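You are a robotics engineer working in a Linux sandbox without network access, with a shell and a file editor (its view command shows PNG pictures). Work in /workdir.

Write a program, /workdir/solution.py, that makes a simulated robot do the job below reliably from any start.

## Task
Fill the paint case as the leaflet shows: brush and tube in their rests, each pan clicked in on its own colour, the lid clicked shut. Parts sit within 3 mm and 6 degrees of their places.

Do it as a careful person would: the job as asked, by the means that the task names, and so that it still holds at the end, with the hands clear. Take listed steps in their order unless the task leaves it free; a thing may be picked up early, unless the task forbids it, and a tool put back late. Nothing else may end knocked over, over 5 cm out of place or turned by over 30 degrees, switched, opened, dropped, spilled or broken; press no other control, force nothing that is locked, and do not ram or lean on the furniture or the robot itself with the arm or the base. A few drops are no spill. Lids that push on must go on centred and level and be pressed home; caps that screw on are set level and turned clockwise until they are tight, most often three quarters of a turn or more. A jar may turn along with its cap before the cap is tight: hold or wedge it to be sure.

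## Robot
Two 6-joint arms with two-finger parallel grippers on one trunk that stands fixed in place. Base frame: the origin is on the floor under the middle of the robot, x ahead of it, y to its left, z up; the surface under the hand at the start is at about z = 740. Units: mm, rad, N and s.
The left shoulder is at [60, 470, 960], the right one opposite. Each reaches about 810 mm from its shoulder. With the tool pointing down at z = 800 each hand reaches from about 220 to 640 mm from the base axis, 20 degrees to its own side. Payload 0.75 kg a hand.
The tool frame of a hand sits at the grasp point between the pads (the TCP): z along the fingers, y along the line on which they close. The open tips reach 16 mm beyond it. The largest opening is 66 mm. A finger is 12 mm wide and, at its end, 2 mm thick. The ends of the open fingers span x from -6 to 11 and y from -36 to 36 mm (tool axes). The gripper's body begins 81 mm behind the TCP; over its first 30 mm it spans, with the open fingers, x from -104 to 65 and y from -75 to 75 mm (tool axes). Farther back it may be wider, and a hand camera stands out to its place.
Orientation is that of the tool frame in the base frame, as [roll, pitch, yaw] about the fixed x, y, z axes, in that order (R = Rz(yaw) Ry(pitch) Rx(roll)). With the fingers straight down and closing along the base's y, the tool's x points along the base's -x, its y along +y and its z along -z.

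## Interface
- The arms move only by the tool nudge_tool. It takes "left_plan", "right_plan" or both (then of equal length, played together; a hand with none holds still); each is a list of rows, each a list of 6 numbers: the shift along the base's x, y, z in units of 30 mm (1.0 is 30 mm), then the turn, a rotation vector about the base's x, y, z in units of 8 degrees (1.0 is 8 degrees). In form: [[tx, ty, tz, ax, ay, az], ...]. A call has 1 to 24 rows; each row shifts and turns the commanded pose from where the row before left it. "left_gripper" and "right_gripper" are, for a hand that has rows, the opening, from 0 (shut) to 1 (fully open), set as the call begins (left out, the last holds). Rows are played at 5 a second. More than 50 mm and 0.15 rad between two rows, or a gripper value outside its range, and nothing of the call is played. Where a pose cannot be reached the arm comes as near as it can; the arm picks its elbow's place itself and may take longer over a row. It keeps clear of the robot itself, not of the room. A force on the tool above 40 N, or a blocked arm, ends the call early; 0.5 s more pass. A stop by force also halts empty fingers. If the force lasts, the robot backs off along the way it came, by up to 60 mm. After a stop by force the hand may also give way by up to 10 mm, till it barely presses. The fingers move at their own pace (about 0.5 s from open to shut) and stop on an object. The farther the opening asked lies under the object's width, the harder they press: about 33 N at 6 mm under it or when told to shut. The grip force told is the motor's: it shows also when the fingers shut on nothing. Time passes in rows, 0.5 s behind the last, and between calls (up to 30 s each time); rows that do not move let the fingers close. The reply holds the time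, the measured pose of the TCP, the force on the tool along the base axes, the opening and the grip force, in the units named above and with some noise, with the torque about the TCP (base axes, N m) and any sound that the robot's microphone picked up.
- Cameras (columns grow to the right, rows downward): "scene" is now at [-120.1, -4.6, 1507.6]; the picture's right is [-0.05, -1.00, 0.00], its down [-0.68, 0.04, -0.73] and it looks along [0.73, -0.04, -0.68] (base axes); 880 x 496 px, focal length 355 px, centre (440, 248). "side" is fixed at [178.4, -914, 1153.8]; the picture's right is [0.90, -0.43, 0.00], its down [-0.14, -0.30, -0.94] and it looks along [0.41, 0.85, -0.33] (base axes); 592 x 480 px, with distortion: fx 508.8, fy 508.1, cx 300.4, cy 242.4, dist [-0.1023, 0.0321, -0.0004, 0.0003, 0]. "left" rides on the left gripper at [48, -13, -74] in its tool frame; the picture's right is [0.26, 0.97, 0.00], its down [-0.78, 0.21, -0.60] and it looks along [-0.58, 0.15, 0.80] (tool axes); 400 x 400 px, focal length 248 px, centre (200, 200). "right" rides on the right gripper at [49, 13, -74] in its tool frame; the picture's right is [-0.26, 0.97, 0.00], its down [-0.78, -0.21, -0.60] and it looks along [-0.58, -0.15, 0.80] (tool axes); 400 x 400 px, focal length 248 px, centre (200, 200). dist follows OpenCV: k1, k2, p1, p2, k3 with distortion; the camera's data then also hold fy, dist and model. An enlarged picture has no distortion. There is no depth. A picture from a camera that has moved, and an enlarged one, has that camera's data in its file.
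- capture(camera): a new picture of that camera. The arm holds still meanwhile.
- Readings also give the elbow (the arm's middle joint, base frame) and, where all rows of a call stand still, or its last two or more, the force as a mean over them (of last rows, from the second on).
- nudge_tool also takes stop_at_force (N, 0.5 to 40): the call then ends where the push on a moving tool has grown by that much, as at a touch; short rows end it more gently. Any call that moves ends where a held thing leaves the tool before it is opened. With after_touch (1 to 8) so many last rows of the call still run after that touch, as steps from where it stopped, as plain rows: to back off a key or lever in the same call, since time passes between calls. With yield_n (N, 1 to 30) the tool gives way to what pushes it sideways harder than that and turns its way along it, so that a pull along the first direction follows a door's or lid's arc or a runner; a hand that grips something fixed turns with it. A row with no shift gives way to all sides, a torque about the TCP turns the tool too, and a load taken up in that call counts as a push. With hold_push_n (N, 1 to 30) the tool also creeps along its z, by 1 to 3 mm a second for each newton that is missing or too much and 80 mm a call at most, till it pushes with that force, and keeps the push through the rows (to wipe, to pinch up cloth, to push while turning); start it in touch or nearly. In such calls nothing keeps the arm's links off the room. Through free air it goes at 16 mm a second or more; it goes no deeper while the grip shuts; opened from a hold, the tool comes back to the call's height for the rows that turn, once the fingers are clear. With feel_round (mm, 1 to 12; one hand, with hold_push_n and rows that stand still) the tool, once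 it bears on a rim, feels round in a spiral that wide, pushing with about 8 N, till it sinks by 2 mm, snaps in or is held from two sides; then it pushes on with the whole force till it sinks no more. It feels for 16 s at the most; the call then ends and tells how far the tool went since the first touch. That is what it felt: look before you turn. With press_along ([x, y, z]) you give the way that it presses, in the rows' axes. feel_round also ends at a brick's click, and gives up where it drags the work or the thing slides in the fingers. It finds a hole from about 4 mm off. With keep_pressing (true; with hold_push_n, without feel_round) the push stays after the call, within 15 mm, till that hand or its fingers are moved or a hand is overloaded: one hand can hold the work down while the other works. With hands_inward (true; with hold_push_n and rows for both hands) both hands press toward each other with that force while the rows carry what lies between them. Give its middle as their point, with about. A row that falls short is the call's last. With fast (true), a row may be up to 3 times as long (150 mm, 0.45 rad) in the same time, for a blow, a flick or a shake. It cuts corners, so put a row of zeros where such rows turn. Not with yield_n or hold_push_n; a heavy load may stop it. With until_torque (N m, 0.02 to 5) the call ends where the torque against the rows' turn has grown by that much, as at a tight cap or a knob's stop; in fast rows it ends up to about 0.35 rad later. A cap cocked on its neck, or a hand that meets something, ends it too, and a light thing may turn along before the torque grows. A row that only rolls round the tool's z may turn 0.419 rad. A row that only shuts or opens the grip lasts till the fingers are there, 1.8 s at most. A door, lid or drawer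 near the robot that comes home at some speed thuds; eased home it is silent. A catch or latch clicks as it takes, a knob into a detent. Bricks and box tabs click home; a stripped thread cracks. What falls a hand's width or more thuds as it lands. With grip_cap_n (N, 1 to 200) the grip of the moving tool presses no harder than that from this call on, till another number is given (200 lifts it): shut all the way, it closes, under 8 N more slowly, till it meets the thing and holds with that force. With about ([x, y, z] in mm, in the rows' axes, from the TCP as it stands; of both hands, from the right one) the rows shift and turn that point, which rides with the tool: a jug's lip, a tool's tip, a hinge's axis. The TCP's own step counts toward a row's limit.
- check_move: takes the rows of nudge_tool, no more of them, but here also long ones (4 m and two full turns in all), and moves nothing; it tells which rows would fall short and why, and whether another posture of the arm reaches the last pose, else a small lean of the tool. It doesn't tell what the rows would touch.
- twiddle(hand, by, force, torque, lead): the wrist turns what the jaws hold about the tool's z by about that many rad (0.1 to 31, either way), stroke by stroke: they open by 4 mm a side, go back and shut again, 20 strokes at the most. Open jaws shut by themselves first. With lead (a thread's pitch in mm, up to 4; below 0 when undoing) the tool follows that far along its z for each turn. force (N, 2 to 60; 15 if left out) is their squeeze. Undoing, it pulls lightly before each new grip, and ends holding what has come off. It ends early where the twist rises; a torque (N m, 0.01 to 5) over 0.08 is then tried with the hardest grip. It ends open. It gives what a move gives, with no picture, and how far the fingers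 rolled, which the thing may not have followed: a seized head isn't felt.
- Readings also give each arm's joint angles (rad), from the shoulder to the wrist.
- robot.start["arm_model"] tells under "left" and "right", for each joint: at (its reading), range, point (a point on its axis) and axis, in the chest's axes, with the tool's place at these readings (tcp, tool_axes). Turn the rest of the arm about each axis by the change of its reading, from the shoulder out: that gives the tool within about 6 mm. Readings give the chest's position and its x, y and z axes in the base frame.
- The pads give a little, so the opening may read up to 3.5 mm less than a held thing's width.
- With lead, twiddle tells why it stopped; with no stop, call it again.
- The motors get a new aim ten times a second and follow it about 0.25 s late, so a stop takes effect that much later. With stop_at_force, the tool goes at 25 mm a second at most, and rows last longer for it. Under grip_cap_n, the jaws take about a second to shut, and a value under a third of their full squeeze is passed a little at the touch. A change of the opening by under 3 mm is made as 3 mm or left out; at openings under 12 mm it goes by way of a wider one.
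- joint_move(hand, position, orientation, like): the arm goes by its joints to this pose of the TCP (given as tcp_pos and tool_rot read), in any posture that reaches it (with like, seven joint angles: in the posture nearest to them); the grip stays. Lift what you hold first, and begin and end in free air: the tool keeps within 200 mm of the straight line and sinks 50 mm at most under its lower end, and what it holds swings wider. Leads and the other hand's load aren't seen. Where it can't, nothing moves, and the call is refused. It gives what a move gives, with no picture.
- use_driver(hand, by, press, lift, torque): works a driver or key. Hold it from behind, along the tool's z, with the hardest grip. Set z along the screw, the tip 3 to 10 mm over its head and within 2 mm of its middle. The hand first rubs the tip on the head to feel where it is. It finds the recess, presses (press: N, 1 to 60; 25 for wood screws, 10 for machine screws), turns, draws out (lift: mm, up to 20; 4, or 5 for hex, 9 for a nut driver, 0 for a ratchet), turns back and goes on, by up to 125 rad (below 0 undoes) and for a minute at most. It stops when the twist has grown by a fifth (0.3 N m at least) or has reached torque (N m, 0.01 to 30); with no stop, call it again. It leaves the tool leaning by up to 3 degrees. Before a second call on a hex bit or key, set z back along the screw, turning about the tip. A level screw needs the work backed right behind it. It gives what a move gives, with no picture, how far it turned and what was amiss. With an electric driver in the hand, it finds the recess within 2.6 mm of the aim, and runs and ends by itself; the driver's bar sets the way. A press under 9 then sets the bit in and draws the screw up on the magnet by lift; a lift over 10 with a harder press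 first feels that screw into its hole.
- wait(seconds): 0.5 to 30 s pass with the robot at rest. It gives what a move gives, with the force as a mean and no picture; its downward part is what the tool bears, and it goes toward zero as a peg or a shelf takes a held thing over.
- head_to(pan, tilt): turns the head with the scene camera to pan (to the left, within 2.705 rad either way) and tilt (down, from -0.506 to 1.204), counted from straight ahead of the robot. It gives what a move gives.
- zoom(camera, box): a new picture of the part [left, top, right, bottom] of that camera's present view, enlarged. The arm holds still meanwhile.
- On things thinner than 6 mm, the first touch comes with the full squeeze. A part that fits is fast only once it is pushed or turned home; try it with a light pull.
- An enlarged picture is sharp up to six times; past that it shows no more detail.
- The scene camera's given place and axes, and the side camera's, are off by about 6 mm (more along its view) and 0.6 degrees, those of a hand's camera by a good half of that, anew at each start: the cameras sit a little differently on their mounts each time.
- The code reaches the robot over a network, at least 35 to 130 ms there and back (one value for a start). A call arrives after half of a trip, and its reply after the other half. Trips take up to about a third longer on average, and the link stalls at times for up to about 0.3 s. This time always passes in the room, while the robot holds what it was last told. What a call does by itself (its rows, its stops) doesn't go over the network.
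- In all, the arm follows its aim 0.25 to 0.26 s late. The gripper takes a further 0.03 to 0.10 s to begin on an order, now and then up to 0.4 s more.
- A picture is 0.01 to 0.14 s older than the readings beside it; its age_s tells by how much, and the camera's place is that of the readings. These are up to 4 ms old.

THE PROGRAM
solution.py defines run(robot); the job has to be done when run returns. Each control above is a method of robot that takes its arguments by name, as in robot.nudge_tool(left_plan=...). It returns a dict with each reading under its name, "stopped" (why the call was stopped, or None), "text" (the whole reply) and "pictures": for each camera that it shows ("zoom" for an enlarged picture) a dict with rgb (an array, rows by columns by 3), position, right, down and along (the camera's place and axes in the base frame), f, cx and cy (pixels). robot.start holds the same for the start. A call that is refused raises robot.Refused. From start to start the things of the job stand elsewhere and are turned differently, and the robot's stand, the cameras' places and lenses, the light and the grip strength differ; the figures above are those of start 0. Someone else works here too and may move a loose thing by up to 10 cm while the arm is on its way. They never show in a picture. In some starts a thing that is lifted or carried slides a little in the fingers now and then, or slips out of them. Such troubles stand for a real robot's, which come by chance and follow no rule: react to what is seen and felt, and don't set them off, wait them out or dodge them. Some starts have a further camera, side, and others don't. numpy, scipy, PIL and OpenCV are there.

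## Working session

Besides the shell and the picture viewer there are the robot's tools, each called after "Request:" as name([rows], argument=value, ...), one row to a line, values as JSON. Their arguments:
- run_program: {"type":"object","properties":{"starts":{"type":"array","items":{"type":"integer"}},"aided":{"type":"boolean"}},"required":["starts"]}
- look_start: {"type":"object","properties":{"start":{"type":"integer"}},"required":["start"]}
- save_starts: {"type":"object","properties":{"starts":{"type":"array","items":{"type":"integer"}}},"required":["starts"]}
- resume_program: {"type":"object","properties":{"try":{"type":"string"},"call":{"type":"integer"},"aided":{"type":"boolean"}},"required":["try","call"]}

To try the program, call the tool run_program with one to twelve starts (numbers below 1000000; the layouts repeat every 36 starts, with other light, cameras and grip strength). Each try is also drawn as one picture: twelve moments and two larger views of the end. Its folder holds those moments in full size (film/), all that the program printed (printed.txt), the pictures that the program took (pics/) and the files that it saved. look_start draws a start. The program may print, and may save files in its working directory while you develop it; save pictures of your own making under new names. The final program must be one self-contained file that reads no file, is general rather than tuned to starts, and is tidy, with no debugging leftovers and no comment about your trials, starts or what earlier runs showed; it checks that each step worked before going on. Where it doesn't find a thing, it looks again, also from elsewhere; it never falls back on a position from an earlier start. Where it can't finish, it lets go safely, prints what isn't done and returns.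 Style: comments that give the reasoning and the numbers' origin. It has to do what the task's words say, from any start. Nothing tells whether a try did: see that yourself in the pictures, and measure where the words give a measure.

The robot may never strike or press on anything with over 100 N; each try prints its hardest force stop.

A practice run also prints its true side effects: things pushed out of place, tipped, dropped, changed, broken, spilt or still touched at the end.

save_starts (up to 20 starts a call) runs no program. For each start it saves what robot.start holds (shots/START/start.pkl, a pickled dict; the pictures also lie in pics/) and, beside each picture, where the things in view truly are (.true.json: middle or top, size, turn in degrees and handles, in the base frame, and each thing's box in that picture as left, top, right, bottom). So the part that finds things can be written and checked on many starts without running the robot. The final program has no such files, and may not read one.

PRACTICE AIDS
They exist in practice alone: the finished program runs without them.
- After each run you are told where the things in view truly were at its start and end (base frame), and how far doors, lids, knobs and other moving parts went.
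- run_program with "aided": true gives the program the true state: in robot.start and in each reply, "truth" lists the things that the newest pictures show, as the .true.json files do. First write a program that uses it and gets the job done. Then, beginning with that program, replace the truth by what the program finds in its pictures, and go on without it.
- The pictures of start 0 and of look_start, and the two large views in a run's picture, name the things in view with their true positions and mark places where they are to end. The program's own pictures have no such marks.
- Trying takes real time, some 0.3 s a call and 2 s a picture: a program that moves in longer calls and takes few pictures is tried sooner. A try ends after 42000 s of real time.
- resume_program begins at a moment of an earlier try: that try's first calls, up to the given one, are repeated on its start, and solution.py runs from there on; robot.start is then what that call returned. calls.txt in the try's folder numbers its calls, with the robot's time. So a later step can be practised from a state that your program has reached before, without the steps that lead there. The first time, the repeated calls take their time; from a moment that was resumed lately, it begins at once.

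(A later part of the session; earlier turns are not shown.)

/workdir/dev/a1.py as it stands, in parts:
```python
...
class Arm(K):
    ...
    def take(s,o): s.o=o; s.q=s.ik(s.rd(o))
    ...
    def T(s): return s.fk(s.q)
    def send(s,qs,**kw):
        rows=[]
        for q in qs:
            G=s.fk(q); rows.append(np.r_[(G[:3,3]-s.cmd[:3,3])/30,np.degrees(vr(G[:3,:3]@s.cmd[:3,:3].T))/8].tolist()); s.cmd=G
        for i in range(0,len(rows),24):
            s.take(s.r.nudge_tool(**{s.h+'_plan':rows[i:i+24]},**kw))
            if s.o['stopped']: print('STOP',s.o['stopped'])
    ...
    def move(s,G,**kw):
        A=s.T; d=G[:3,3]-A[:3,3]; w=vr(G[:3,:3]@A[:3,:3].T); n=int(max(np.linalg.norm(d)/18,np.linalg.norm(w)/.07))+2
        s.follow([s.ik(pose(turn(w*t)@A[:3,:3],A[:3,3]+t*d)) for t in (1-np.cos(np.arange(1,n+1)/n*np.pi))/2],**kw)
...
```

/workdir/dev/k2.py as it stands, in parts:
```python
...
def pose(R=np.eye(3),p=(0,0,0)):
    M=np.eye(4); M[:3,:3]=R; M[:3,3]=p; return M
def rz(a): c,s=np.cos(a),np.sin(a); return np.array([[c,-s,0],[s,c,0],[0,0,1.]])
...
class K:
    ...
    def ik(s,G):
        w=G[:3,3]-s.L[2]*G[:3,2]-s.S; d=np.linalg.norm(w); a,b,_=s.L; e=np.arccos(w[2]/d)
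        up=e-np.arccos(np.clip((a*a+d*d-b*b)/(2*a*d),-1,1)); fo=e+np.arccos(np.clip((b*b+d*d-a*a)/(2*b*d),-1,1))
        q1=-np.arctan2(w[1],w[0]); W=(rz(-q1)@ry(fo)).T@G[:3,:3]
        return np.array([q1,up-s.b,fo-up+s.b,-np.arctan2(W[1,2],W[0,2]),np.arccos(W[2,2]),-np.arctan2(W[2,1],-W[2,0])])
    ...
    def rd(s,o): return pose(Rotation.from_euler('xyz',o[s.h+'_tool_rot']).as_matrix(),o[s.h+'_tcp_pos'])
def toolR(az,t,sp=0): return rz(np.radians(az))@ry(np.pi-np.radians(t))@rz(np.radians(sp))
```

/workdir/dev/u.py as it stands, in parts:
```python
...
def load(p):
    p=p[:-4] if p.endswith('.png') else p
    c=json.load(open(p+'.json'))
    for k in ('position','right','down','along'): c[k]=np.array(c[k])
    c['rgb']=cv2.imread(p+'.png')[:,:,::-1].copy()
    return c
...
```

```bash
cd /workdir; head -50 runs/011_start7/printed.txt
```

```text
[ 1.63  1.13 -2.  ] [  3.38 -12.19   1.14   2.44   3.26   1.56] 3.2
[ 0.19 -0.78 -1.9 ] [-4.63 -8.61 -0.85  0.5  -0.65 -3.07] 4.7
big    [-4.6   0.85 -9.9 ] e [  1.9 -18.2  -5.   -0.1  -2.9  -2.1] [ 1  1 -1  1 -1 -1] mid [  1.9 -18.2  -5.   -0.1  -2.9  -2.1] play [ 1.5 14.   7.5  2.   2.   1. ]
d15    [-0.84 -0.36 -1.3 ] e [-2.1 -2.1 -1.   4.8 -0.9 -1.2] [ 1  1  1 -1 -1 -1] mid [  0.7 -19.5  -5.6   2.8  -3.4  -2.8] play [ 0.8 13.2  7.1  1.   2.4  1.5]
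d18    [-0.58 -0.23 -0.1 ] e [ 0.4  1.5 -3.5 -3.8  2.9  5.4] [ 1  1  1  1 -1  1] mid [  0.9 -18.6  -7.7   0.5  -1.7   0.4] play [ 0.9 13.8  5.7  1.   1.2  2.6]
trim0  [ 1.27 -0.22  0.5 ] e [ 1.  -0.5  2.3 -4.   2.3  4.3] [ 0  1 -1  0  0  0] mid [  0.9 -18.9  -6.3   0.5  -1.7   0.4] play [ 0.9 13.6  4.8  1.   1.2  2.6]
trim1  [ 0.75 -0.64  0.9 ] e [-1.3  1.4  0.6  1.5  1.5 -4.4] [ 0 -1  1  0  0  0] mid [  0.9 -18.1  -5.9   0.5  -1.7   0.4] play [ 0.9 13.   5.   1.   1.2  2.6]
trim2  [-0.42 -0.91  0.5 ] e [-0.8  1.6 -0.3 -4.7 -2.7  6.4] [-1  1  1  0  0  0] mid [  0.4 -17.1  -6.1   0.5  -1.7   0.4] play [ 1.3 13.6  4.9  1.   1.2  2.6]
d5     [-1.34 -0.5  -0.4 ] e [-0.1  0.9 -2.5 -4.1 -2.4  6. ] [ 1  1 -1 -1 -1  1] mid [  0.4 -16.6  -7.6  -2.   -3.1   4. ] play [ 1.2 14.   5.9  2.6  2.2  2.6]
up     [0.9  0.93 1.1 ] e [ -0.1   0.9   2.4   7.7  -0.4 -11.1] [-1 -1 -1 -1  1  1] mid [  0.3 -16.   -6.2   2.6  -3.4  -2.6] play [ 1.3 13.6  5.   1.   2.   0.5]
big    [-0.89  1.52 -2.2 ] e [ 3.2 -3.3 -1.  -1.7 -0.9  3.3] [ 1  1 -1  1  1 -1] mid [  3.5 -19.4  -7.2   0.9  -4.2   0.7] play [ 1.3 13.6  5.   1.   2.   0.5]
d15    [ 1.12 -1.05 -0.4 ] e [-2.2 -1.9  0.7  1.4  6.  -2.3] [ 1  1  1 -1 -1  1] mid [  2.2 -20.5  -6.8   1.8  -0.6  -0.8] play [ 0.8 12.8  5.3  1.   1.   0.5]
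d18    [-1.23 -0.19  0.2 ] e [-0.8  2.1 -2.1  2.  -4.2 -3.4] [ 1  1  1 -1 -1  1] mid [  1.7 -19.2  -8.1   3.   -3.2  -2.8] play [ 0.8 13.7  4.4  1.   2.7  0.5]
trim0  [ 0.38 -0.3   0.8 ] e [-0.5  0.6  2.   1.4 -2.2 -3.5] [ 0  1 -1  0  0  0] mid [  1.7 -18.9  -6.9   3.   -3.2  -2.8] play [ 0.8 13.9  3.8  1.   2.7  0.5]
trim1  [ 0.36 -1.24 -0.1 ] e [-0.9 -0.5  0.  -6.2  2.2  3.7] [-1  1  1  0  0  0] mid [  1.1 -19.2  -6.8   3.   -3.2  -2.8] play [ 1.1 13.7  3.8  1.   2.7  0.5]
trim2  [ 0.63 -1.19  0.2 ] e [  0.1  -0.4   0.9 -10.2   1.9  11.3] [-1 -1  1  0  0  0] mid [  1.2 -19.4  -6.3   3.   -3.2  -2.8] play [ 1.1 13.9  4.1  1.   2.7  0.5]
d5     [0.52 0.45 0.  ] e [-0.2 -0.8  1.   4.6  1.6 -6.8] [ 1  1  1 -1 -1  1] mid [  1.1 -19.9  -5.7   5.8  -2.2  -6.9] play [ 1.  13.6  4.5  1.   2.1  0.5]
up     [-0.98 -0.71 -1.7 ] e [ 0.2 -0.9 -4.3 -6.1  3.  11.2] [-1 -1 -1  1  1 -1] mid [  1.2 -20.4  -8.3   2.1  -0.5  -0.1] play [ 1.  14.   6.2  1.   3.3  0.5]
big    [ 0.36 -2.    1.2 ] e [-3.8  2.3  1.7 -5.8 -3.1  7.4] [-1  1 -1  1  1 -1] mid [ -2.6 -18.1  -6.6  -3.7  -3.6   7.3] play [ 1.  14.   6.2  1.   3.3  0.5]
d15    [0.43 1.83 1.  ] e [  2.2   1.8   1.6  12.7  -2.6 -19.9] [-1  1  1 -1 -1  1] mid [ -1.3 -17.   -5.6   3.9  -5.1  -4.6] play [ 0.8 14.7  6.9  1.   4.2  0.5]
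d18    [-0.36  0.22 -0.7 ] e [ 0.6 -2.   1.4 -0.4 -3.4 -3.6] [ 1  1  1  1 -1 -1] mid [ -0.9 -18.2  -4.8   3.6  -7.1  -6.8] play [ 1.  13.9  7.4  1.   4.2  1.9]
trim0  [0.97 0.88 2.7 ] e [ 0.9  6.6  0.7  5.  -0.9 -8.5] [ 0 -1  0  0  0  0] mid [ -0.9 -14.2  -4.8   3.6  -7.1  -6.8] play [ 1.  11.2  7.4  1.   4.2  1.9]
trim1  [-0.06  0.25 -0.1 ] e [ 1.2 -0.2 -0.  -3.7  0.   6.3] [1 1 0 0 0 0] mid [ -0.2 -14.4  -4.8   3.6  -7.1  -6.8] play [ 1.5 11.1  7.4  1.   4.2  1.9]
trim2  [ 0.49 -0.18  0.3 ] e [-0.8  1.  -1.5  2.1  5.5  2.3] [1 0 0 0 0 0] mid [ -0.7 -14.4  -4.8   3.6  -7.1  -6.8] play [ 1.2 11.1  7.4  1.   4.2  1.9]
d5     [ 0.68 -0.87  0.4 ] e [  0.4   0.3   0.6 -17.    2.1  27.9] [-1  1  1  1 -1 -1] mid [ -0.4 -14.2  -4.4  -6.6  -5.9  10. ] play [ 1.  11.2  7.7  1.   3.4  0.5]
up     [0.93 0.37 0.2 ] e [ 1.1 -0.1 -0.9 -0.5  6.9 -0.3] [ 1 -1 -1 -1  1  1] mid [  0.2 -14.3  -5.   -6.9  -1.7   9.8] play [ 1.5 11.3  8.   1.2  4.2  0.5]
big    [-0.71 -0.02 -1.6 ] e [ -1.6  -3.8   2.8   5.9  -6.  -12.7] [ 1  1 -1  1  1 -1] mid [ -1.4 -18.1  -2.2  -1.   -7.7  -2.9] play [ 1.5 11.3  8.   1.2  4.2  0.5]
d15    [-1.06 -0.97 -1.1 ] e [-2.   2.3 -8.6  1.2  7.4  1.5] [-1  1  1  1 -1 -1] mid [ -2.6 -16.7  -7.4  -0.3  -3.3  -2. ] play [ 2.2 12.2  4.6  1.7  1.2  0.5]
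d18    [ 0.02  0.6  -0.6 ] e [ 2.3 -2.1  2.2 -5.3 -2.1 10.3] [-1  1  1  1 -1 -1] mid [ -1.2 -17.9  -6.   -3.5  -4.5   4.2] play [ 1.3 11.4  5.5  1.   2.1  0.5]
trim0  [-0.03  1.18 -0.3 ] e [ 1.2 -1.8  2.9  3.7 -3.9 -0.7] [ 1 -1  1  0  0  0] mid [ -0.5 -19.   -4.3  -3.5  -4.5   4.2] play [ 1.8 12.1  6.6  1.   2.1  0.5]
trim1  [0.77 1.9  0.  ] e [ 1.5 -1.2  1.4  7.3  2.1 -8.6] [ 1 -1  0  0  0  0] mid [  0.5 -19.7  -4.3  -3.5  -4.5   4.2] play [ 2.4 12.5  6.6  1.   2.1  0.5]
trim2  [ 0.24  0.6  -0.  ] e [ 0.9 -0.6  1.1  0.7 -0.1 -1.8] [ 1 -1  1  0  0  0] mid [  1.  -20.1  -3.6  -3.5  -4.5   4.2] play [ 2.8 12.8  7.1  1.   2.1  0.5]
d5     [-0.19 -0.75 -1.1 ] e [-0.6 -2.8  1.9 -3.2 -2.1  4.1] [-1  1  1  1 -1 -1] mid [  0.7 -21.7  -2.5  -5.4  -5.8   6.6] play [ 3.  11.7  7.8  1.   2.9  0.5]
up     [-1.72  0.45 -3.8 ] e [-0.7 -3.7 -5.5  5.9  2.2 -6.1] [-1 -1 -1 -1  1  1] mid [  0.2 -23.9  -5.8  -1.9  -4.4   2.9] play [ 3.3 13.1 10.   1.   3.8  0.5]
big    [0.78 0.19 3.4 ] e [-0.3  8.6 -1.4  3.5  1.8 -3.4] [-1 -1  1  1 -1 -1] mid [ -0.1 -15.4  -7.1   1.7  -2.7  -0.5] play [ 3.3 13.1 10.   1.   3.8  0.5]
d15    [-1.6  -0.57 -1.  ] e [-0.3  0.3 -4.  -4.9 -0.3  5.9] [-1  1  1  1 -1 -1] mid [ -0.3 -15.2  -9.5  -1.2  -2.9   3.1] play [ 3.4 13.3  8.4  1.   3.9  0.5]
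d18    [-0.1   0.07  0.  ] e [ 0.7 -0.   0.4 -3.  -1.3  1.5] [-1  1  1 -1 -1 -1] mid [  0.1 -15.2  -9.3  -3.   -3.7   4. ] play [ 3.1 13.3  8.6  2.2  4.2  0.5]
trim0  [1.09 0.26 0.4 ] e [ 0.5 -0.4  1.1 -0.6  4.3  1.1] [0 0 0 0 0 0] mid [  0.1 -15.2  -9.3  -3.   -3.7   4. ] play [ 3.1 13.3  8.6  2.2  4.2  0.5]
trim1  [ 2.23 -0.18  1.2 ] e [-1.   0.3  2.4  2.8  6.4 -0.3] [ 1 -1  1  0  0  0] mid [ -0.5 -15.   -7.8  -3.   -3.7   4. ] play [ 2.7 13.1  9.6  2.2  4.2  0.5]
trim2  [-0.35 -0.1  -0.2 ] e [-0.3  0.8 -3.1  2.5  4.2 -1.6] [ 0 -1  1  0  0  0] mid [ -0.5 -14.6  -9.7  -3.   -3.7   4. ] play [ 2.7 12.8  8.3  2.2  4.2  0.5]
d5     [3.28 0.76 0.8 ] e [ 2.1 -2.6  5.  -1.9  8.6  1.9] [-1  1 -1  1 -1  1] mid [  0.8 -16.1  -6.7  -4.2   1.5   5.2] play [ 1.9 11.8  6.3  1.4  1.   1.3]
up     [-0.38  0.84  0.9 ] e [-0.   2.7 -0.   8.8 -3.6 -9.6] [ 1 -1 -1 -1  1  1] mid [  0.8 -14.5  -6.7   1.1  -0.7  -0.6] play [ 1.9 10.7  6.3  1.   1.   0.5]
big    [-1.19  0.27 -1.9 ] e [ 2.2 -2.1 -1.4 -7.5 -2.9  9.5] [ 1  1 -1  1  1 -1] mid [  3.  -16.6  -8.1  -6.4  -3.6   8.9] play [ 1.9 10.7  6.3  1.   1.   0.5]
d15    [ 0.18 -0.36 -1.2 ] e [-2.  -3.1  1.9  6.2 -0.1 -6.1] [ 1  1  1 -1 -1  1] mid [  1.8 -18.4  -6.9  -2.6  -3.6   5.3] play [1.1 9.5 7.1 1.  1.  0.5]
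d18    [0.37 0.12 0.6 ] e [ -1.5   0.1   1.8   8.   -1.3 -10. ] [-1  1  1  1 -1 -1] mid [  0.8 -18.4  -5.8   2.1  -4.4  -0.7] play [1.7 9.5 7.8 4.2 1.5 2.6]
trim0  [-0.57  0.28 -1.4 ] e [ 0.5 -2.3  0.1 -1.2 -1.5 -2.4] [0 1 1 0 0 0] mid [  0.8 -19.7  -5.8   2.1  -4.4  -0.7] play [1.7 8.6 7.9 4.2 1.5 2.6]
trim1  [ 1.39 -0.31  0.7 ] e [ 0.6 -0.3  1.5 -5.   5.1  6.7] [ 1 -1 -1  0  0  0] mid [  1.2 -19.9  -4.9   2.1  -4.4  -0.7] play [1.9 8.8 7.3 4.2 1.5 2.6]
trim2  [-0.24 -1.02 -0.9 ] e [-0.6 -1.1 -1.1 -5.2  1.5  4.8] [-1 -1  1  0  0  0] mid [  0.9 -20.6  -5.5   2.1  -4.4  -0.7] play [2.2 9.2 6.8 4.2 1.5 2.6]
d5     [ 1.97 -0.28  3.7 ] e [-0.3  5.5 -0.1 -0.9  6.3  0.8] [-1  1 -1 -1 -1 -1] mid [  0.7 -17.3  -5.6   1.6  -0.6  -0.2] play [ 2.3 11.4  6.8  4.2  1.   2.3]
up     [-2.24 -0.52 -5.4 ] e [-0.3 -6.9 -3.5 -2.3 -1.9  1.6] [-1 -1 -1 -1  1  1] mid [  0.5 -21.4  -7.7   0.2  -1.8   0.7] play [ 2.4 14.1  8.2  4.2  1.   2.6]
```

```bash
cd /workdir; cat > solution.py <<'E'
import sys; sys.path.insert(0,'/workdir/dev')
from a1 import *
import pickle
def run(robot):
    rng=np.random.default_rng(0); robot.head_to(pan=0,tilt=.85)
    L,R=Arm(robot,'left'),Arm(robot,'right')
    for A,y in((R,-450),(L,450)):
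        G=pose(toolR(0,0),[250,y,1020]); q=A.ik(G)*[-1 if y<0 else 1,1,1,1,1,-1 if y<0 else 1]
        o=robot.joint_move(hand=A.h,position=[250,y,1020],orientation=[np.pi,0,np.pi],like=np.insert(q,2,0).tolist()); A.take(o); A.cmd=G
    L.mid[1:3]=-.017,-.006
    L.move(pose(toolR(-60,18),[330,0,830])); L.take(robot.wait(seconds=10)); q=L.ik(L.cmd); q0=q.copy()
    J=lambda:np.array(L.o['left_joint angles'])[[0,1,3,4,5,6]]
    j0=J(); m0=L.q.copy()
    for j,steps in((5,[1]*24+[-1]*12+[-6,-6,6,12,-12,-24,24,-12]),(0,[.4]*20+[-.4]*14+[-3,-3,3,6,-6,12,-12]),(3,[1.5]*14+[-6,-6,-6,-12,24,-24]),(4,[1.5]*12+[-6,-6,-6,-12,24,-24])):
        print('joint',j)
        for d in steps:
            q[j]+=d/1000; L.send([q]); print('%6.1f'%((q-q0)[j]*1000),((J()-j0)*1000).round(0),((L.q-m0)*1000).round(1),(rz(q0[0])@(L.T[:3,3]-L.cmd[:3,3])).round(1))
    print('.'*3000)
E
```

```text
(no output)
```

Request:
run_program(starts=[7], aided=true)

```text
start 7: the program ran to its end; ended at 117 s after 129 calls; force stops 0; side effects: none; picture: runs/012_start7/film.png
truly, at the start (base frame, mm): paint case middle [475.0, 60.0, 747.0], turned -173.0 degrees; short brush middle [638.0, 401.0, 754.0], turned -87.0 degrees; paint tube middle [454.0, 254.0, 751.0], turned 46.0 degrees; teal paint pan middle [437.0, 421.0, 751.0], turned 93.0 degrees; red paint pan middle [471.0, 376.0, 751.0], turned -75.0 degrees; black paint pan middle [570.0, 272.0, 751.0], turned 25.0 degrees; yellow paint pan middle [502.0, 424.0, 751.0], turned 93.0 degrees; purple paint pan middle [523.0, 359.0, 751.0], turned -155.0 degrees; white paint pan middle [516.0, 298.0, 751.0], turned -165.0 degrees; green paint pan middle [567.0, 427.0, 751.0], turned 93.0 degrees; pink paint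 pan middle [600.0, 341.0, 751.0], turned 93.0 degrees; blue paint pan middle [447.0, -156.0, 751.0], turned 84.0 degrees; brown paint pan middle [513.0, -162.0, 751.0], turned 84.0 degrees; orange paint pan middle [567.0, -199.0, 751.0], turned -171.0 degrees; grey paint pan middle [644.0, -175.0, 751.0], turned 84.0 degrees; case lid middle [532.0, -302.0, 762.0], turned -6.0 degrees
truly, at the end (base frame, mm): paint case middle [475.0, 60.0, 747.0], turned -173.0 degrees; short brush middle [638.0, 401.0, 754.0], turned -87.0 degrees; paint tube middle [454.0, 254.0, 751.0], turned 46.0 degrees; teal paint pan middle [437.0, 421.0, 751.0], turned 93.0 degrees; red paint pan middle [471.0, 376.0, 751.0], turned -75.0 degrees; black paint pan middle [570.0, 272.0, 751.0], turned 25.0 degrees; yellow paint pan middle [502.0, 424.0, 751.0], turned 93.0 degrees; purple paint pan middle [523.0, 359.0, 751.0], turned -155.0 degrees; white paint pan middle [516.0, 298.0, 751.0], turned -165.0 degrees; green paint pan middle [567.0, 427.0, 751.0], turned 93.0 degrees; pink paint pan middle [600.0, 341.0, 751.0], turned 93.0 degrees; blue paint pan middle [447.0, -156.0, 751.0], turned 84.0 degrees; brown paint pan middle [513.0, -162.0, 751.0], turned 84.0 degrees; orange paint pan middle [567.0, -199.0, 751.0], turned -171.0 degrees; grey paint pan middle [644.0, -175.0, 751.0], turned 84.0 degrees; case lid middle [532.0, -302.0, 762.0], turned -6.0 degrees
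................................................................................................................................................................................................................................................................................................................................................................................................................................................................................................................................................................................................................................................................................................................................................................................................................................................................................................................................................................................................................................................................................................................................................................................................................................................................................................................................................................................................................................................................................................................................................................................................................................................................................................................................................................................................................................................................................................................................................................................................................................................................................................................................................................................................................................................................................................................................................................................................................................................................................................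...................................................................................................
```

```bash
cd /workdir; head -128 runs/012_start7/printed.txt | cut -c1-110
```

```text
joint 5
   1.0 [ 0.  0.  1.  0. -2.  0.] [0. 0. 0. 0. 0. 0.] [ -5.2   0.7 -12.3]
   2.0 [ 0. -2.  1.  0. -2.  0.] [ 0.2 -0.1  0.3 -0.1 -0.1  0.2] [ -5.3   0.6 -12.3]
   3.0 [ 0. -2.  1.  0. -2.  0.] [ 0.1 -0.4  0.7 -0.  -0.3  0.1] [ -5.4   0.7 -12.3]
   4.0 [ 0. -2.  1.  0. -2.  0.] [ 0.1 -0.4  0.7 -0.  -0.3  0.1] [ -5.4   0.7 -12.3]
   5.0 [ 0. -2.  1.  0. -2.  0.] [-0.2 -0.4  0.8  1.  -0.4 -2.8] [ -5.4   0.7 -12.3]
   6.0 [ 0. -2.  1.  0. -2.  0.] [ 0.  -0.6  1.   0.9 -0.5 -2.6] [ -5.4   0.6 -12.3]
   7.0 [ 0. -2.  1.  0. -2.  0.] [ 0.  -0.6  1.   0.9 -0.5 -2.6] [ -5.4   0.6 -12.3]
   8.0 [ 0. -2.  1.  5. -2. -2.] [ 0.8 -0.7  1.3  4.4 -0.6 -2.5] [ -5.5  -0.3 -12.3]
   9.0 [ 0. -2.  1.  5. -2. -2.] [ 0.8 -0.9  1.2  4.4 -0.4 -2.5] [ -5.5  -0.3 -12.2]
  10.0 [ 0. -2.  1.  5. -2. -2.] [ 0.8 -0.9  1.2  4.4 -0.4 -2.5] [ -5.5  -0.3 -12.2]
  11.0 [ 0. -2.  1.  7. -2. -2.] [ 0.6 -0.9  0.9  4.5 -0.  -2.7] [ -5.4  -0.2 -12.1]
  12.0 [ 0. -2.  1.  7. -2.  0.] [ 0.5 -1.   1.   6.8 -0.1  0.2] [ -5.4  -0.4 -12.1]
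  13.0 [ 0. -2.  1.  8. -2.  0.] [ 0.6 -0.9  0.5  6.7  0.4  0.3] [ -5.3  -0.5 -12. ]
  14.0 [ 0. -2.  1.  8. -2.  0.] [ 0.4 -0.9  0.1  6.8  0.7  0.1] [ -5.3  -0.4 -11.9]
  15.0 [ 0. -2.  1.  8. -2.  0.] [ 0.5 -1.6  1.8  6.7 -2.3  0.2] [ -5.2  -0.4 -11.9]
  16.0 [ 0. -2.  1.  8. -2.  0.] [ 0.5 -1.6  1.8  6.7 -2.3  0.2] [ -5.2  -0.4 -11.9]
  17.0 [ 0. -2.  1.  8. -2.  0.] [ 0.5 -1.6  1.8  6.7 -2.3  0.2] [ -5.2  -0.4 -11.9]
  18.0 [ 0. -2.  1.  8. -2.  0.] [ 0.5 -1.7  1.7  6.7 -2.1  0.2] [ -5.2  -0.4 -11.8]
  19.0 [ 0. -2.  1.  8. -2.  0.] [ 0.4 -2.   2.2  6.8 -2.3  0.1] [ -5.3  -0.4 -11.8]
  20.0 [ 0. -2.  1. 10. -2.  3.] [ 0.5 -1.9  2.1  7.4 -2.2  4.4] [ -5.2  -0.5 -11.8]
  21.0 [ 0. -2.  1. 10. -2.  3.] [-0.3 -1.6  1.6 10.8 -2.1  1.3] [ -5.2  -0.6 -11.8]
  22.0 [ 0. -2.  1. 10. -2.  3.] [-0.4 -0.8  0.1 10.8 -1.4  1.1] [ -4.9  -0.5 -11.8]
  23.0 [ 0. -2.  1. 10. -2.  3.] [-0.4 -0.8  0.1 10.8 -1.4  1.1] [ -4.9  -0.5 -11.8]
  24.0 [ 0. -2.  1. 10. -2.  3.] [-0.4 -0.8  0.1 10.8 -1.4  1.1] [ -4.9  -0.5 -11.8]
  23.0 [ 0. -2.  1. 10. -2.  3.] [-0.4 -0.8  0.1 10.8 -1.4  1.1] [ -4.9  -0.5 -11.8]
  22.0 [ 0. -2.  1. 10. -2.  3.] [-0.4 -0.8  0.1 10.8 -1.4  1.1] [ -4.9  -0.5 -11.8]
  21.0 [ 0. -2.  1. 10. -2.  3.] [-0.4 -0.8  0.1 10.8 -1.4  1.1] [ -4.9  -0.5 -11.8]
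  20.0 [ 0. -2.  1. 10. -2.  3.] [-0.4 -0.8  0.1 10.8 -1.4  1.1] [ -4.9  -0.5 -11.8]
  19.0 [ 0. -2.  1. 10. -2.  3.] [-0.5 -1.3  0.5 10.9 -1.4  1. ] [ -5.   -0.4 -11.7]
  18.0 [ 0. -2.  1. 10. -2.  3.] [-0.5 -1.3  0.5 10.9 -1.4  1. ] [ -5.   -0.4 -11.7]
  17.0 [ 0. -3.  1. 10. -2.  3.] [-0.4 -1.1  0.3  9.9 -1.3  3.6] [ -4.9  -0.4 -11.7]
  16.0 [ 0. -3.  1. 10. -2.  3.] [-0.4 -1.1  0.3  9.9 -1.3  3.6] [ -4.9  -0.4 -11.7]
  15.0 [ 0. -3.  1. 10. -2.  3.] [-0.4 -1.1  0.3  9.9 -1.3  3.6] [ -4.9  -0.4 -11.7]
  14.0 [ 0. -3.  3.  8. -9.  3.] [-0.4 -1.9  2.8  7.8 -8.   3.3] [ -4.4  -0.1 -11.7]
  13.0 [ 0. -3.  3.  8. -9.  3.] [-0.4 -1.9  2.8  7.8 -8.   3.3] [ -4.4  -0.1 -11.7]
  12.0 [ 0. -3.  3.  8. -9.  3.] [-0.4 -1.9  2.8  7.8 -8.   3.3] [ -4.4  -0.1 -11.7]
   6.0 [ 0. -3.  3.  5. -9.  0.] [-0.3 -2.5  4.2  3.4 -9.7  0.1] [ -4.5   0.4 -11.7]
   0.0 [ 0. -3.  3.  5. -9.  0.] [-0.3 -2.7  4.1  3.4 -9.5  0.1] [ -4.5   0.4 -11.6]
   6.0 [ 0. -3.  3.  5. -9.  0.] [-0.3 -2.7  4.1  3.4 -9.5  0.1] [ -4.5   0.4 -11.6]
  18.0 [ 0. -3.  3.  7. -9.  5.] [-0.8 -2.7  4.2  7.4 -9.6  1.3] [ -4.5   0.2 -11.6]
   6.0 [ 0. -3.  5.  3. -4.  3.] [-0.1 -2.   2.7  2.5 -2.7  2.8] [ -5.4   0.5 -11.9]
 -18.0 [  0.  -3.   5.   3.  -4. -23.] [  0.1  -2.2   3.1   2.   -2.9 -21.3] [ -5.4   0.4 -11.9]
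   6.0 [ 0. -3.  3.  3. -4. -5.] [-0.5 -2.6  3.7  4.8 -3.2 -6.9] [ -5.6   0.3 -11.9]
  -6.0 [  0.  -3.   5.   3.  -9. -10.] [ -1.   -2.5   3.    4.5  -6.5 -12.9] [ -4.7   0.7 -11.5]
joint 0
   0.4 [  0.  -3.   5.   3.  -9. -10.] [ -1.   -3.    4.1   4.5  -8.1 -12.9] [ -4.7   0.9 -11.5]
   0.8 [  0.  -3.   5.   3.  -9. -10.] [ -1.   -2.8   4.2   4.5  -8.4 -12.9] [ -4.7   1.1 -11.6]
   1.2 [  0.  -3.   5.   3.  -9. -10.] [ -1.   -2.8   4.2   4.5  -8.4 -12.9] [ -4.7   1.3 -11.6]
   1.6 [  0.  -3.   5.   3.  -9. -10.] [ -0.8  -3.    4.5   4.5  -8.5 -12.6] [ -4.7   1.4 -11.6]
   2.0 [  0.  -3.   5.   3.  -9. -10.] [ -0.9  -3.2   4.9   4.5  -8.7 -12.8] [ -4.8   1.7 -11.6]
   2.4 [  0.  -3.   5.   3.  -9. -10.] [ -0.7  -3.4   5.2   4.4  -8.9 -12.5] [ -4.9   1.8 -11.6]
   2.8 [  0.  -3.   5.   3.  -9. -10.] [ -0.7  -3.4   5.2   4.4  -8.9 -12.5] [ -4.9   2.1 -11.6]
   3.2 [  0.  -3.   5.   3.  -9. -10.] [ -0.7  -3.4   5.2   4.4  -8.9 -12.5] [ -4.9   2.3 -11.6]
   3.6 [  0.  -3.   5.   3.  -9. -10.] [ -0.5  -3.5   5.5   4.3  -9.  -12.3] [ -4.9   2.4 -11.6]
   4.0 [  2.  -3.   7.   3.  -9. -10.] [  1.6  -2.9   4.7   4.3  -8.8 -12.2] [ -4.8   1.5 -11.7]
   4.4 [  2.  -3.   7.   3.  -9. -10.] [  1.9  -3.2   5.2   4.1  -9.1 -11.7] [ -4.9   1.5 -11.7]
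   4.8 [ 2. -3.  7.  3. -9. -9.] [  1.9  -3.2   5.2   4.1  -9.1 -11.7] [ -4.9   1.8 -11.7]
   5.2 [ 2. -3.  7.  3. -9. -9.] [  2.1  -3.3   5.5   4.   -9.2 -11.5] [ -4.9   1.9 -11.7]
   5.6 [ 3. -3.  7.  3. -9. -7.] [  3.   -2.9   5.8   3.6 -10.  -10.3] [ -4.9   1.7 -12. ]
   6.0 [  3.  -3.   7.   3. -11.  -7.] [  3.4  -3.2   6.4   3.4 -10.2  -9.8] [ -5.    1.7 -12. ]
   6.4 [  3.  -5.   7.   3. -11.  -7.] [  3.4  -3.2   6.4   3.4 -10.2  -9.8] [ -5.    1.9 -12. ]
   6.8 [  3.  -5.   7.   2. -11.  -7.] [  3.6  -3.3   6.6   3.3 -10.3  -9.6] [ -5.1   2.1 -12. ]
   7.2 [  5.  -5.   7.   2. -11.  -7.] [  3.6  -3.3   6.6   3.3 -10.3  -9.6] [ -5.1   2.3 -12. ]
   7.6 [  7.  -5.   7.   3.  -4. -10.] [  6.7  -3.    4.8   4.2  -1.8 -11.9] [ -6.1   0.7 -12.1]
   8.0 [  7.  -5.   7.   3.  -2. -10.] [  6.9  -3.3   5.    4.1  -1.7 -11.7] [ -6.2   0.8 -12. ]
   7.6 [  7.  -5.   5.   3.  -2. -10.] [  6.9  -3.    4.    5.   -1.  -14.3] [ -6.    0.5 -11.9]
   7.2 [  7.  -5.   5.   3.  -2. -10.] [  6.8  -2.8   3.2   5.   -0.4 -14.4] [ -5.9   0.3 -11.8]
   6.8 [  7.  -5.   5.   5.  -2. -12.] [  7.   -3.3   4.    5.4  -1.7 -15.5] [ -5.8  -0.  -11.7]
   6.4 [  7.  -5.   5.   5.  -2. -14.] [  7.1  -3.2   3.4   5.4  -1.3 -15.4] [ -5.7  -0.3 -11.6]
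   6.0 [  7.  -5.   5.   5.  -2. -14.] [  6.9  -3.    3.2   5.5  -1.2 -15.6] [ -5.7  -0.4 -11.6]
   5.6 [  7.  -5.   5.   5.  -2. -14.] [  7.3  -3.    2.4   5.3  -0.4 -15.1] [ -5.6  -0.8 -11.4]
   5.2 [  7.  -5.   3.   5.  -2. -14.] [  7.3  -3.    2.4   5.3  -0.4 -15.1] [ -5.6  -1.1 -11.4]
   4.8 [  7.  -5.   3.   5.  -2. -16.] [  7.1  -3.4   2.9   6.3  -1.5 -17.9] [ -5.5  -1.3 -11.3]
   4.4 [  7.  -5.   3.   5.  -2. -16.] [  7.1  -3.6   2.8   6.3  -1.3 -17.9] [ -5.5  -1.6 -11.2]
   4.0 [  7.  -5.   3.   5.  -2. -16.] [  6.9  -3.4   2.6   6.4  -1.2 -18.1] [ -5.4  -1.7 -11.2]
   3.6 [  5.  -5.   3.   7.  -2. -17.] [  5.4  -3.4   2.9   7.   -1.5 -20.1] [ -5.5  -1.2 -11.3]
   3.2 [  5.  -5.   3.   7.  -2. -17.] [  5.1  -3.1   2.4   7.2  -1.3 -20.5] [ -5.4  -1.2 -11.3]
   2.8 [  5.  -5.   3.   8.  -2. -17.] [  5.   -3.2   2.1   8.7  -0.9 -17.9] [ -5.3  -1.6 -11.2]
   2.4 [  5.  -5.   3.   8.  -2. -17.] [  4.8  -3.    1.8   8.8  -0.8 -18.2] [ -5.3  -1.7 -11.2]
  -0.6 [  0.  -5.   3.  12.  -2. -19.] [ -0.1  -3.4   1.7  10.2  -0.3 -19.1] [ -5.3  -0.9 -11. ]
  -3.6 [  0.  -5.   3.   7.  -7. -12.] [ -1.   -2.6   0.6   7.8  -5.1 -15.3] [ -4.1  -1.7 -10.8]
  -0.6 [  0.  -5.   3.   7.  -7. -12.] [ -1.1  -2.8   1.1   7.9  -5.3 -15.5] [ -4.2  -0.1 -10.8]
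   5.4 [ 3. -5.  3.  3. -6. -9.] [ 2.6 -3.3  0.7  3.3 -2.4 -9.5] [ -4.6   1.8 -10.6]
  -0.6 [  2.  -5.   3.   8.  -7. -19.] [  1.1  -3.4   1.    8.3  -4.6 -20.3] [ -4.2  -1.3 -10.5]
  11.4 [  9.  -5.   3.   8.  -6. -16.] [  8.4  -2.7   1.2   6.3  -3.5 -14.7] [ -4.6   1.6 -11. ]
  -0.6 [  5.  -5.   3.   0.  -4. -10.] [ 5.1 -3.2  1.5 -1.  -2.3 -9.6] [ -4.9  -2.2 -10.9]
joint 3
   1.5 [  3.  -5.   3.   5.  -6. -10.] [  2.4  -3.1   2.    5.4  -3.9 -12.3] [ -4.7  -1.4 -11. ]
   3.0 [  3.  -5.   3.   5.  -6. -10.] [  2.4  -3.1   2.    5.4  -3.9 -12.3] [ -4.7  -1.2 -11. ]
   4.5 [  3.  -5.   3.   5.  -6. -10.] [  2.4  -3.    2.    5.4  -4.1 -12.3] [ -4.8  -1.  -11.1]
   6.0 [  3.  -5.   3.   5.  -6. -10.] [  2.4  -3.    2.    5.4  -4.1 -12.3] [ -4.8  -0.8 -11.1]
   7.5 [  3.  -5.   3.   5.  -6. -10.] [  2.2  -3.2   2.5   5.5  -4.3 -12.4] [ -4.8  -0.5 -11.1]
   9.0 [ 2. -5.  3.  7. -7. -9.] [  1.9  -3.1   2.4   8.5  -5.4 -11.2] [ -4.6  -0.6 -11.1]
  10.5 [ 2. -5.  3.  7. -7. -5.] [ 2.  -3.3  3.1  8.6 -6.8 -8.3] [ -4.5  -0.4 -11.1]
  12.0 [ 2. -5.  5.  7. -7. -5.] [ 2.  -3.3  3.1  8.6 -6.8 -8.3] [ -4.5  -0.2 -11.1]
  13.5 [  2.  -5.   5.  26.  -7. -19.] [  1.   -3.2   3.8  26.2  -7.6 -20.5] [ -4.6  -1.8 -11.3]
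  15.0 [  2.  -5.   5.  26.  -7. -19.] [  0.9  -3.4   4.3  26.3  -7.8 -20.7] [ -4.7  -1.6 -11.3]
  16.5 [  0.  -5.   5.  26.  -7. -19.] [  0.7  -3.3   4.   26.4  -7.7 -20.9] [ -4.7  -1.3 -11.3]
  18.0 [  0.  -5.   5.  26.  -7. -19.] [  0.7  -3.3   4.   26.4  -7.7 -20.9] [ -4.7  -1.1 -11.3]
  19.5 [  0.  -5.   5.  26.  -7. -19.] [  0.7  -3.3   4.   26.4  -7.7 -20.9] [ -4.7  -0.9 -11.3]
  21.0 [  0.  -5.   5.  26.  -7. -19.] [  0.7  -3.3   4.   26.4  -7.7 -20.9] [ -4.7  -0.7 -11.3]
  15.0 [  0.  -5.   5.  26.  -7. -19.] [  0.7  -3.3   4.   26.4  -7.7 -20.9] [ -4.7  -1.5 -11.3]
   9.0 [  0.  -5.   5.  21.  -7. -19.] [  0.2  -3.6   3.7  20.4  -7.1 -19.8] [ -4.7  -1.3 -11.1]
   3.0 [  0.  -5.   5.  12.  -7. -17.] [  0.4  -3.4   3.7  12.2  -7.3 -18.2] [ -4.7  -1.  -11.2]
  -9.0 [  0.  -5.   5.   3.  -7. -16.] [ -0.   -3.3   3.6   4.3  -7.3 -18.5] [ -4.6  -1.4 -11.2]
  15.0 [  0.  -5.   5.  17.  -7. -16.] [  0.3  -3.4   3.7  16.9  -7.3 -16.2] [ -4.6  -0.  -11.2]
  -9.0 [  0.  -5.   5.   3.  -6. -17.] [  0.2  -2.6   1.2   2.1  -1.7 -18.6] [ -5.   -1.2 -11.2]
joint 4
   1.5 [  0.  -5.   5.   3.  -6. -17.] [ -0.7  -2.7   1.7   4.5  -3.1 -22.1] [ -4.6  -1.  -11.1]
   3.0 [  0.  -5.   5.   2.  -6. -17.] [ -0.1  -2.7   1.7   1.8  -3.1 -17.6] [ -4.3  -1.  -11. ]
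   4.5 [  0.  -5.   5.   2.  -6. -17.] [ -0.2  -3.    2.2   1.8  -3.3 -17.7] [ -4.1  -0.9 -10.9]
   6.0 [  0.  -5.   5.   2.  -6. -17.] [ -0.2  -3.    2.2   1.8  -3.3 -17.7] [ -3.8  -0.9 -10.8]
   7.5 [  0.  -5.   5.   2.  -6. -17.] [ -0.3  -3.1   2.8   1.9  -3.8 -17.8] [ -3.6  -0.9 -10.8]
   9.0 [  0.  -5.   5.   2.  -6. -17.] [ -0.4  -3.3   3.2   1.9  -4.  -18. ] [ -3.4  -0.9 -10.7]
  10.5 [  0.  -5.   3.   0.   8. -17.] [ -0.2  -3.    0.6   0.   10.3 -19.3] [ -5.   -0.7 -10.8]
  12.0 [  0.  -5.   3.   0.   8. -17.] [ -0.1  -3.4   1.2   0.    9.1 -19.2] [ -4.7  -0.8 -10.6]
  13.5 [  0.  -5.   1.   0.   8. -17.] [ -0.3  -3.2   0.9   0.1   9.2 -19.5] [ -4.3  -0.7 -10.5]
  15.0 [  0.  -5.   1.   0.   8. -17.] [ -0.3  -3.2   0.9   0.1   9.2 -19.5] [ -4.   -0.7 -10.4]
  16.5 [  0.  -5.   1.   0.   8. -17.] [ -0.2  -3.1   0.4   0.1   9.7 -19.3] [ -3.7  -0.7 -10.2]
  18.0 [  0.  -5.   3.   0.   8. -17.] [  0.1  -3.1   1.   -1.6   9.  -17.8] [ -3.5  -0.7 -10.3]
  12.0 [  0.  -5.   3.   0.   8. -17.] [  0.   -3.3   1.5  -1.5   8.7 -18. ] [ -4.7  -0.6 -10.7]
   6.0 [  0.  -5.   3.  -2.   5. -17.] [  0.1  -3.3   1.4  -2.    5.8 -16.6] [ -5.2  -0.6 -10.9]
  -0.0 [  0.  -5.   1.  -2.   5. -17.] [ -0.3  -3.5   0.6  -0.9   4.8 -19.7] [ -5.9  -0.5 -10.9]
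 -12.0 [  0.  -5.   1.   0.  -9. -17.] [ -0.5  -2.5  -1.5  -1.5  -6.1 -17.4] [ -5.5  -0.3 -10.9]
  12.0 [  0.  -5.   1.   3.   1. -21.] [  0.3  -2.8  -1.4   2.5   4.1 -19.7] [-2.9 -1.3 -9.8]
 -12.0 [  0.  -5.   1.  -2. -14. -17.] [ -0.1  -2.5  -1.9  -0.7 -11.7 -19.5] [ -4.3  -0.6 -10.4]
..............................................................................................................
```

```bash
cd /workdir; head -12 runs/012_start7/calls.txt | cut -c1-400; cat > solution.py <<'E'
import sys; sys.path.insert(0,'/workdir/dev')
from a1 import *
import pickle
def run(robot):
    rng=np.random.default_rng(0); robot.head_to(pan=0,tilt=.85)
    L,R=Arm(robot,'left'),Arm(robot,'right')
    for A,y in((R,-450),(L,450)):
        G=pose(toolR(0,0),[250,y,1020]); q=A.ik(G)*[-1 if y<0 else 1,1,1,1,1,-1 if y<0 else 1]
        o=robot.joint_move(hand=A.h,position=[250,y,1020],orientation=[np.pi,0,np.pi],like=np.insert(q,2,0).tolist()); A.take(o); A.cmd=G
    L.mid[1:3]=-.017,-.006
    G=pose(toolR(-60,18),[330,0,860]); L.move(G); q0=L.ik(G); log=[]
    for i in range(70):
        q=q0+rng.normal(0,.012,6); d=np.array([.02,.045,.035,.04,.03,.05])
        L.send([q-d,q-d,q-d/2,q,q]); log.append((L.cmd.copy(),{k:v for k,v in L.o.items() if k not in('pictures','truth')}))
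    pickle.dump((log,{a:b for a,b in robot.start.items() if a!='pictures'}),open('log.pkl','wb'))
E
```

```text
1 1.2 s head_to
2 3.2 s joint_move
3 4.7 s joint_move
4 10.0 s nudge_tool
5 12.2 s nudge_tool
6 22.8 s wait
7 23.5 s nudge_tool
8 24.3 s nudge_tool
9 25.0 s nudge_tool
10 25.8 s nudge_tool
11 26.6 s nudge_tool
12 27.3 s nudge_tool
```

Request:
run_program(starts=[7], aided=true)

```text
start 7: the program crashed; ended at 15 s after 8 calls; force stops 0; side effects: none; picture: runs/013_start7/film.png
truly, at the start (base frame, mm): paint case middle [475.0, 60.0, 747.0], turned -173.0 degrees; short brush middle [638.0, 401.0, 754.0], turned -87.0 degrees; paint tube middle [454.0, 254.0, 751.0], turned 46.0 degrees; teal paint pan middle [437.0, 421.0, 751.0], turned 93.0 degrees; red paint pan middle [471.0, 376.0, 751.0], turned -75.0 degrees; black paint pan middle [570.0, 272.0, 751.0], turned 25.0 degrees; yellow paint pan middle [502.0, 424.0, 751.0], turned 93.0 degrees; purple paint pan middle [523.0, 359.0, 751.0], turned -155.0 degrees; white paint pan middle [516.0, 298.0, 751.0], turned -165.0 degrees; green paint pan middle [567.0, 427.0, 751.0], turned 93.0 degrees; pink paint pan middle [600.0, 341.0, 751.0], turned 93.0 degrees; blue paint pan middle [447.0, -156.0, 751.0], turned 84.0 degrees; brown paint pan middle [513.0, -162.0, 751.0], turned 84.0 degrees; orange paint pan middle [567.0, -199.0, 751.0], turned -171.0 degrees; grey paint pan middle [644.0, -175.0, 751.0], turned 84.0 degrees; case lid middle [532.0, -302.0, 762.0], turned -6.0 degrees
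truly, at the end (base frame, mm): paint case middle [475.0, 60.0, 747.0], turned -173.0 degrees; short brush middle [638.0, 401.0, 754.0], turned -87.0 degrees; paint tube middle [454.0, 254.0, 751.0], turned 46.0 degrees; teal paint pan middle [437.0, 421.0, 751.0], turned 93.0 degrees; red paint pan middle [471.0, 376.0, 751.0], turned -75.0 degrees; black paint pan middle [570.0, 272.0, 751.0], turned 25.0 degrees; yellow paint pan middle [502.0, 424.0, 751.0], turned 93.0 degrees; purple paint pan middle [523.0, 359.0, 751.0], turned -155.0 degrees; white paint pan middle [516.0, 298.0, 751.0], turned -165.0 degrees; green paint pan middle [567.0, 427.0, 751.0], turned 93.0 degrees; pink paint pan middle [600.0, 341.0, 751.0], turned 93.0 degrees; blue paint pan middle [447.0, -156.0, 751.0], turned 84.0 degrees; brown paint pan middle [513.0, -162.0, 751.0], turned 84.0 degrees; orange paint pan middle [567.0, -199.0, 751.0], turned -171.0 degrees; grey paint pan middle [644.0, -175.0, 751.0], turned 84.0 degrees; case lid middle [532.0, -302.0, 762.0], turned -6.0 degrees
Traceback (most recent call last):
  File "solution.py", line 14, in run
    L.send([q-d,q-d,q-d/2,q,q]); log.append((L.cmd.copy(),{k:v for k,v in L.o.items() if k not in('pictures','truth')}))
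    ~~~~~~^^^^^^^^^^^^^^^^^^^^^
  File "/workdir/dev/a1.py", line 16, in send
    s.take(s.r.nudge_tool(**{s.h+'_plan':rows[i:i+24]},**kw))
           ~~~~~~~~~~~~~~^^^^^^^^^^^^^^^^^^^^^^^^^^^^^^^^^^^
Refused: row 1 steps farther than a row can; nothing moved
```

```bash
cd /workdir/dev; cat > t10.py <<'E'
from k2 import *
import pickle
log,st=pickle.load(open('/workdir/runs/013_start7/log.pkl','rb')); k=K(st,'left')
C=np.array([l[0] for l in log]); M=np.array([k.rd(l[1]) for l in log]); QJ=np.array([l[1]['left_joint angles'] for l in log])[:,[0,1,3,4,5,6]]
ec=Rotation.from_matrix(C[:,:3,:3]).as_euler('xyz'); em=Rotation.from_matrix(M[:,:3,:3]).as_euler('xyz')
lag=(np.array([k.ik(c) for c in C])-QJ)*1000; print('lag',lag.mean(0),lag.std(0))
dp=M[:,:3,3]-C[:,:3,3]; de=((em-ec+np.pi)%(2*np.pi)-np.pi)*1000; print(dp.mean(0),dp.std(0),de.mean(0),de.std(0))
def per(x,y,ps):
    y=y-y.mean(); a=[abs((y*np.exp(2j*np.pi*x/p)).mean())/y.std() for p in ps]; i=np.argmax(a); return round(ps[i],4),round(a[i],2),round(np.angle((y*np.exp(2j*np.pi*x/ps[i])).mean()),2)
for i in range(3): print('pos',i,per(C[:,i,3],dp[:,i],np.arange(.3,4,.005)),'eul',per(ec[:,i],de[:,i],np.arange(.003,.03,.00005)))
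qc=np.array([k.ik(c) for c in C])
for i in range(6): print('q',i,per(qc[:,i],lag[:,i],np.arange(.001,.03,.00001)))
E
python t10.py
```

```text
Traceback (most recent call last):
  File "/workdir/dev/t10.py", line 3, in <module>
    log,st=pickle.load(open('/workdir/runs/013_start7/log.pkl','rb')); k=K(st,'left')
                       ~~~~^^^^^^^^^^^^^^^^^^^^^^^^^^^^^^^^^^^^^^^^^
FileNotFoundError: [Errno 2] No such file or directory: '/workdir/runs/013_start7/log.pkl'
```

```bash
cd /workdir; sed -i 's/L.send(\[q-d,q-d,q-d\/2,q,q\])/L.send([q0-d\/2,q-d,q-d,q-d\/2,q,q])/' solution.py; sed -i 's/013_start7/014_start7/' dev/t10.py
```

```text
(no output)
```

Request:
run_program(starts=[7], aided=true)

```text
start 7: the program ran to its end; ended at 136 s after 75 calls; force stops 0; side effects: none; picture: runs/014_start7/film.png
truly, at the start (base frame, mm): paint case middle [475.0, 60.0, 747.0], turned -173.0 degrees; short brush middle [638.0, 401.0, 754.0], turned -87.0 degrees; paint tube middle [454.0, 254.0, 751.0], turned 46.0 degrees; teal paint pan middle [437.0, 421.0, 751.0], turned 93.0 degrees; red paint pan middle [471.0, 376.0, 751.0], turned -75.0 degrees; black paint pan middle [570.0, 272.0, 751.0], turned 25.0 degrees; yellow paint pan middle [502.0, 424.0, 751.0], turned 93.0 degrees; purple paint pan middle [523.0, 359.0, 751.0], turned -155.0 degrees; white paint pan middle [516.0, 298.0, 751.0], turned -165.0 degrees; green paint pan middle [567.0, 427.0, 751.0], turned 93.0 degrees; pink paint pan middle [600.0, 341.0, 751.0], turned 93.0 degrees; blue paint pan middle [447.0, -156.0, 751.0], turned 84.0 degrees; brown paint pan middle [513.0, -162.0, 751.0], turned 84.0 degrees; orange paint pan middle [567.0, -199.0,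 751.0], turned -171.0 degrees; grey paint pan middle [644.0, -175.0, 751.0], turned 84.0 degrees; case lid middle [532.0, -302.0, 762.0], turned -6.0 degrees
truly, at the end (base frame, mm): paint case middle [475.0, 60.0, 747.0], turned -173.0 degrees; short brush middle [638.0, 401.0, 754.0], turned -87.0 degrees; paint tube middle [454.0, 254.0, 751.0], turned 46.0 degrees; teal paint pan middle [437.0, 421.0, 751.0], turned 93.0 degrees; red paint pan middle [471.0, 376.0, 751.0], turned -75.0 degrees; black paint pan middle [570.0, 272.0, 751.0], turned 25.0 degrees; yellow paint pan middle [502.0, 424.0, 751.0], turned 93.0 degrees; purple paint pan middle [523.0, 359.0, 751.0], turned -155.0 degrees; white paint pan middle [516.0, 298.0, 751.0], turned -165.0 degrees; green paint pan middle [567.0, 427.0, 751.0], turned 93.0 degrees; pink paint pan middle [600.0, 341.0, 751.0], turned 93.0 degrees; blue paint pan middle [447.0, -156.0, 751.0], turned 84.0 degrees; brown paint pan middle [513.0, -162.0, 751.0], turned 84.0 degrees; orange paint pan middle [567.0, -199.0, 751.0], turned -171.0 degrees; grey paint pan middle [644.0, -175.0, 751.0], turned 84.0 degrees; case lid middle [532.0, -302.0, 762.0], turned -6.0 degrees
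```

```bash
cd /workdir/dev; python t10.py
```

```text
lag [-0.76 -6.07 -4.23  4.68  4.44 -1.93] [1.81 2.12 3.73 3.04 3.77 3.81]
[-0.31  0.97 -4.31] [0.68 0.68 0.65] [-3.58 -5.07 -1.21] [2.23 2.48 2.76]
pos 0 (np.float64(0.53), np.float64(0.26), np.float64(1.08)) eul (np.float64(0.0037), np.float64(0.27), np.float64(1.38))
pos 1 (np.float64(0.55), np.float64(0.24), np.float64(-2.79)) eul (np.float64(0.0032), np.float64(0.25), np.float64(0.23))
pos 2 (np.float64(1.54), np.float64(0.28), np.float64(-1.69)) eul (np.float64(0.0139), np.float64(0.19), np.float64(1.48))
q 0 (np.float64(0.0016), np.float64(0.26), np.float64(0.41))
q 1 (np.float64(0.0014), np.float64(0.19), np.float64(-0.74))
q 2 (np.float64(0.001), np.float64(0.19), np.float64(1.82))
q 3 (np.float64(0.0025), np.float64(0.35), np.float64(-2.16))
q 4 (np.float64(0.0063), np.float64(0.21), np.float64(2.52))
q 5 (np.float64(0.0099), np.float64(0.27), np.float64(-1.92))
```

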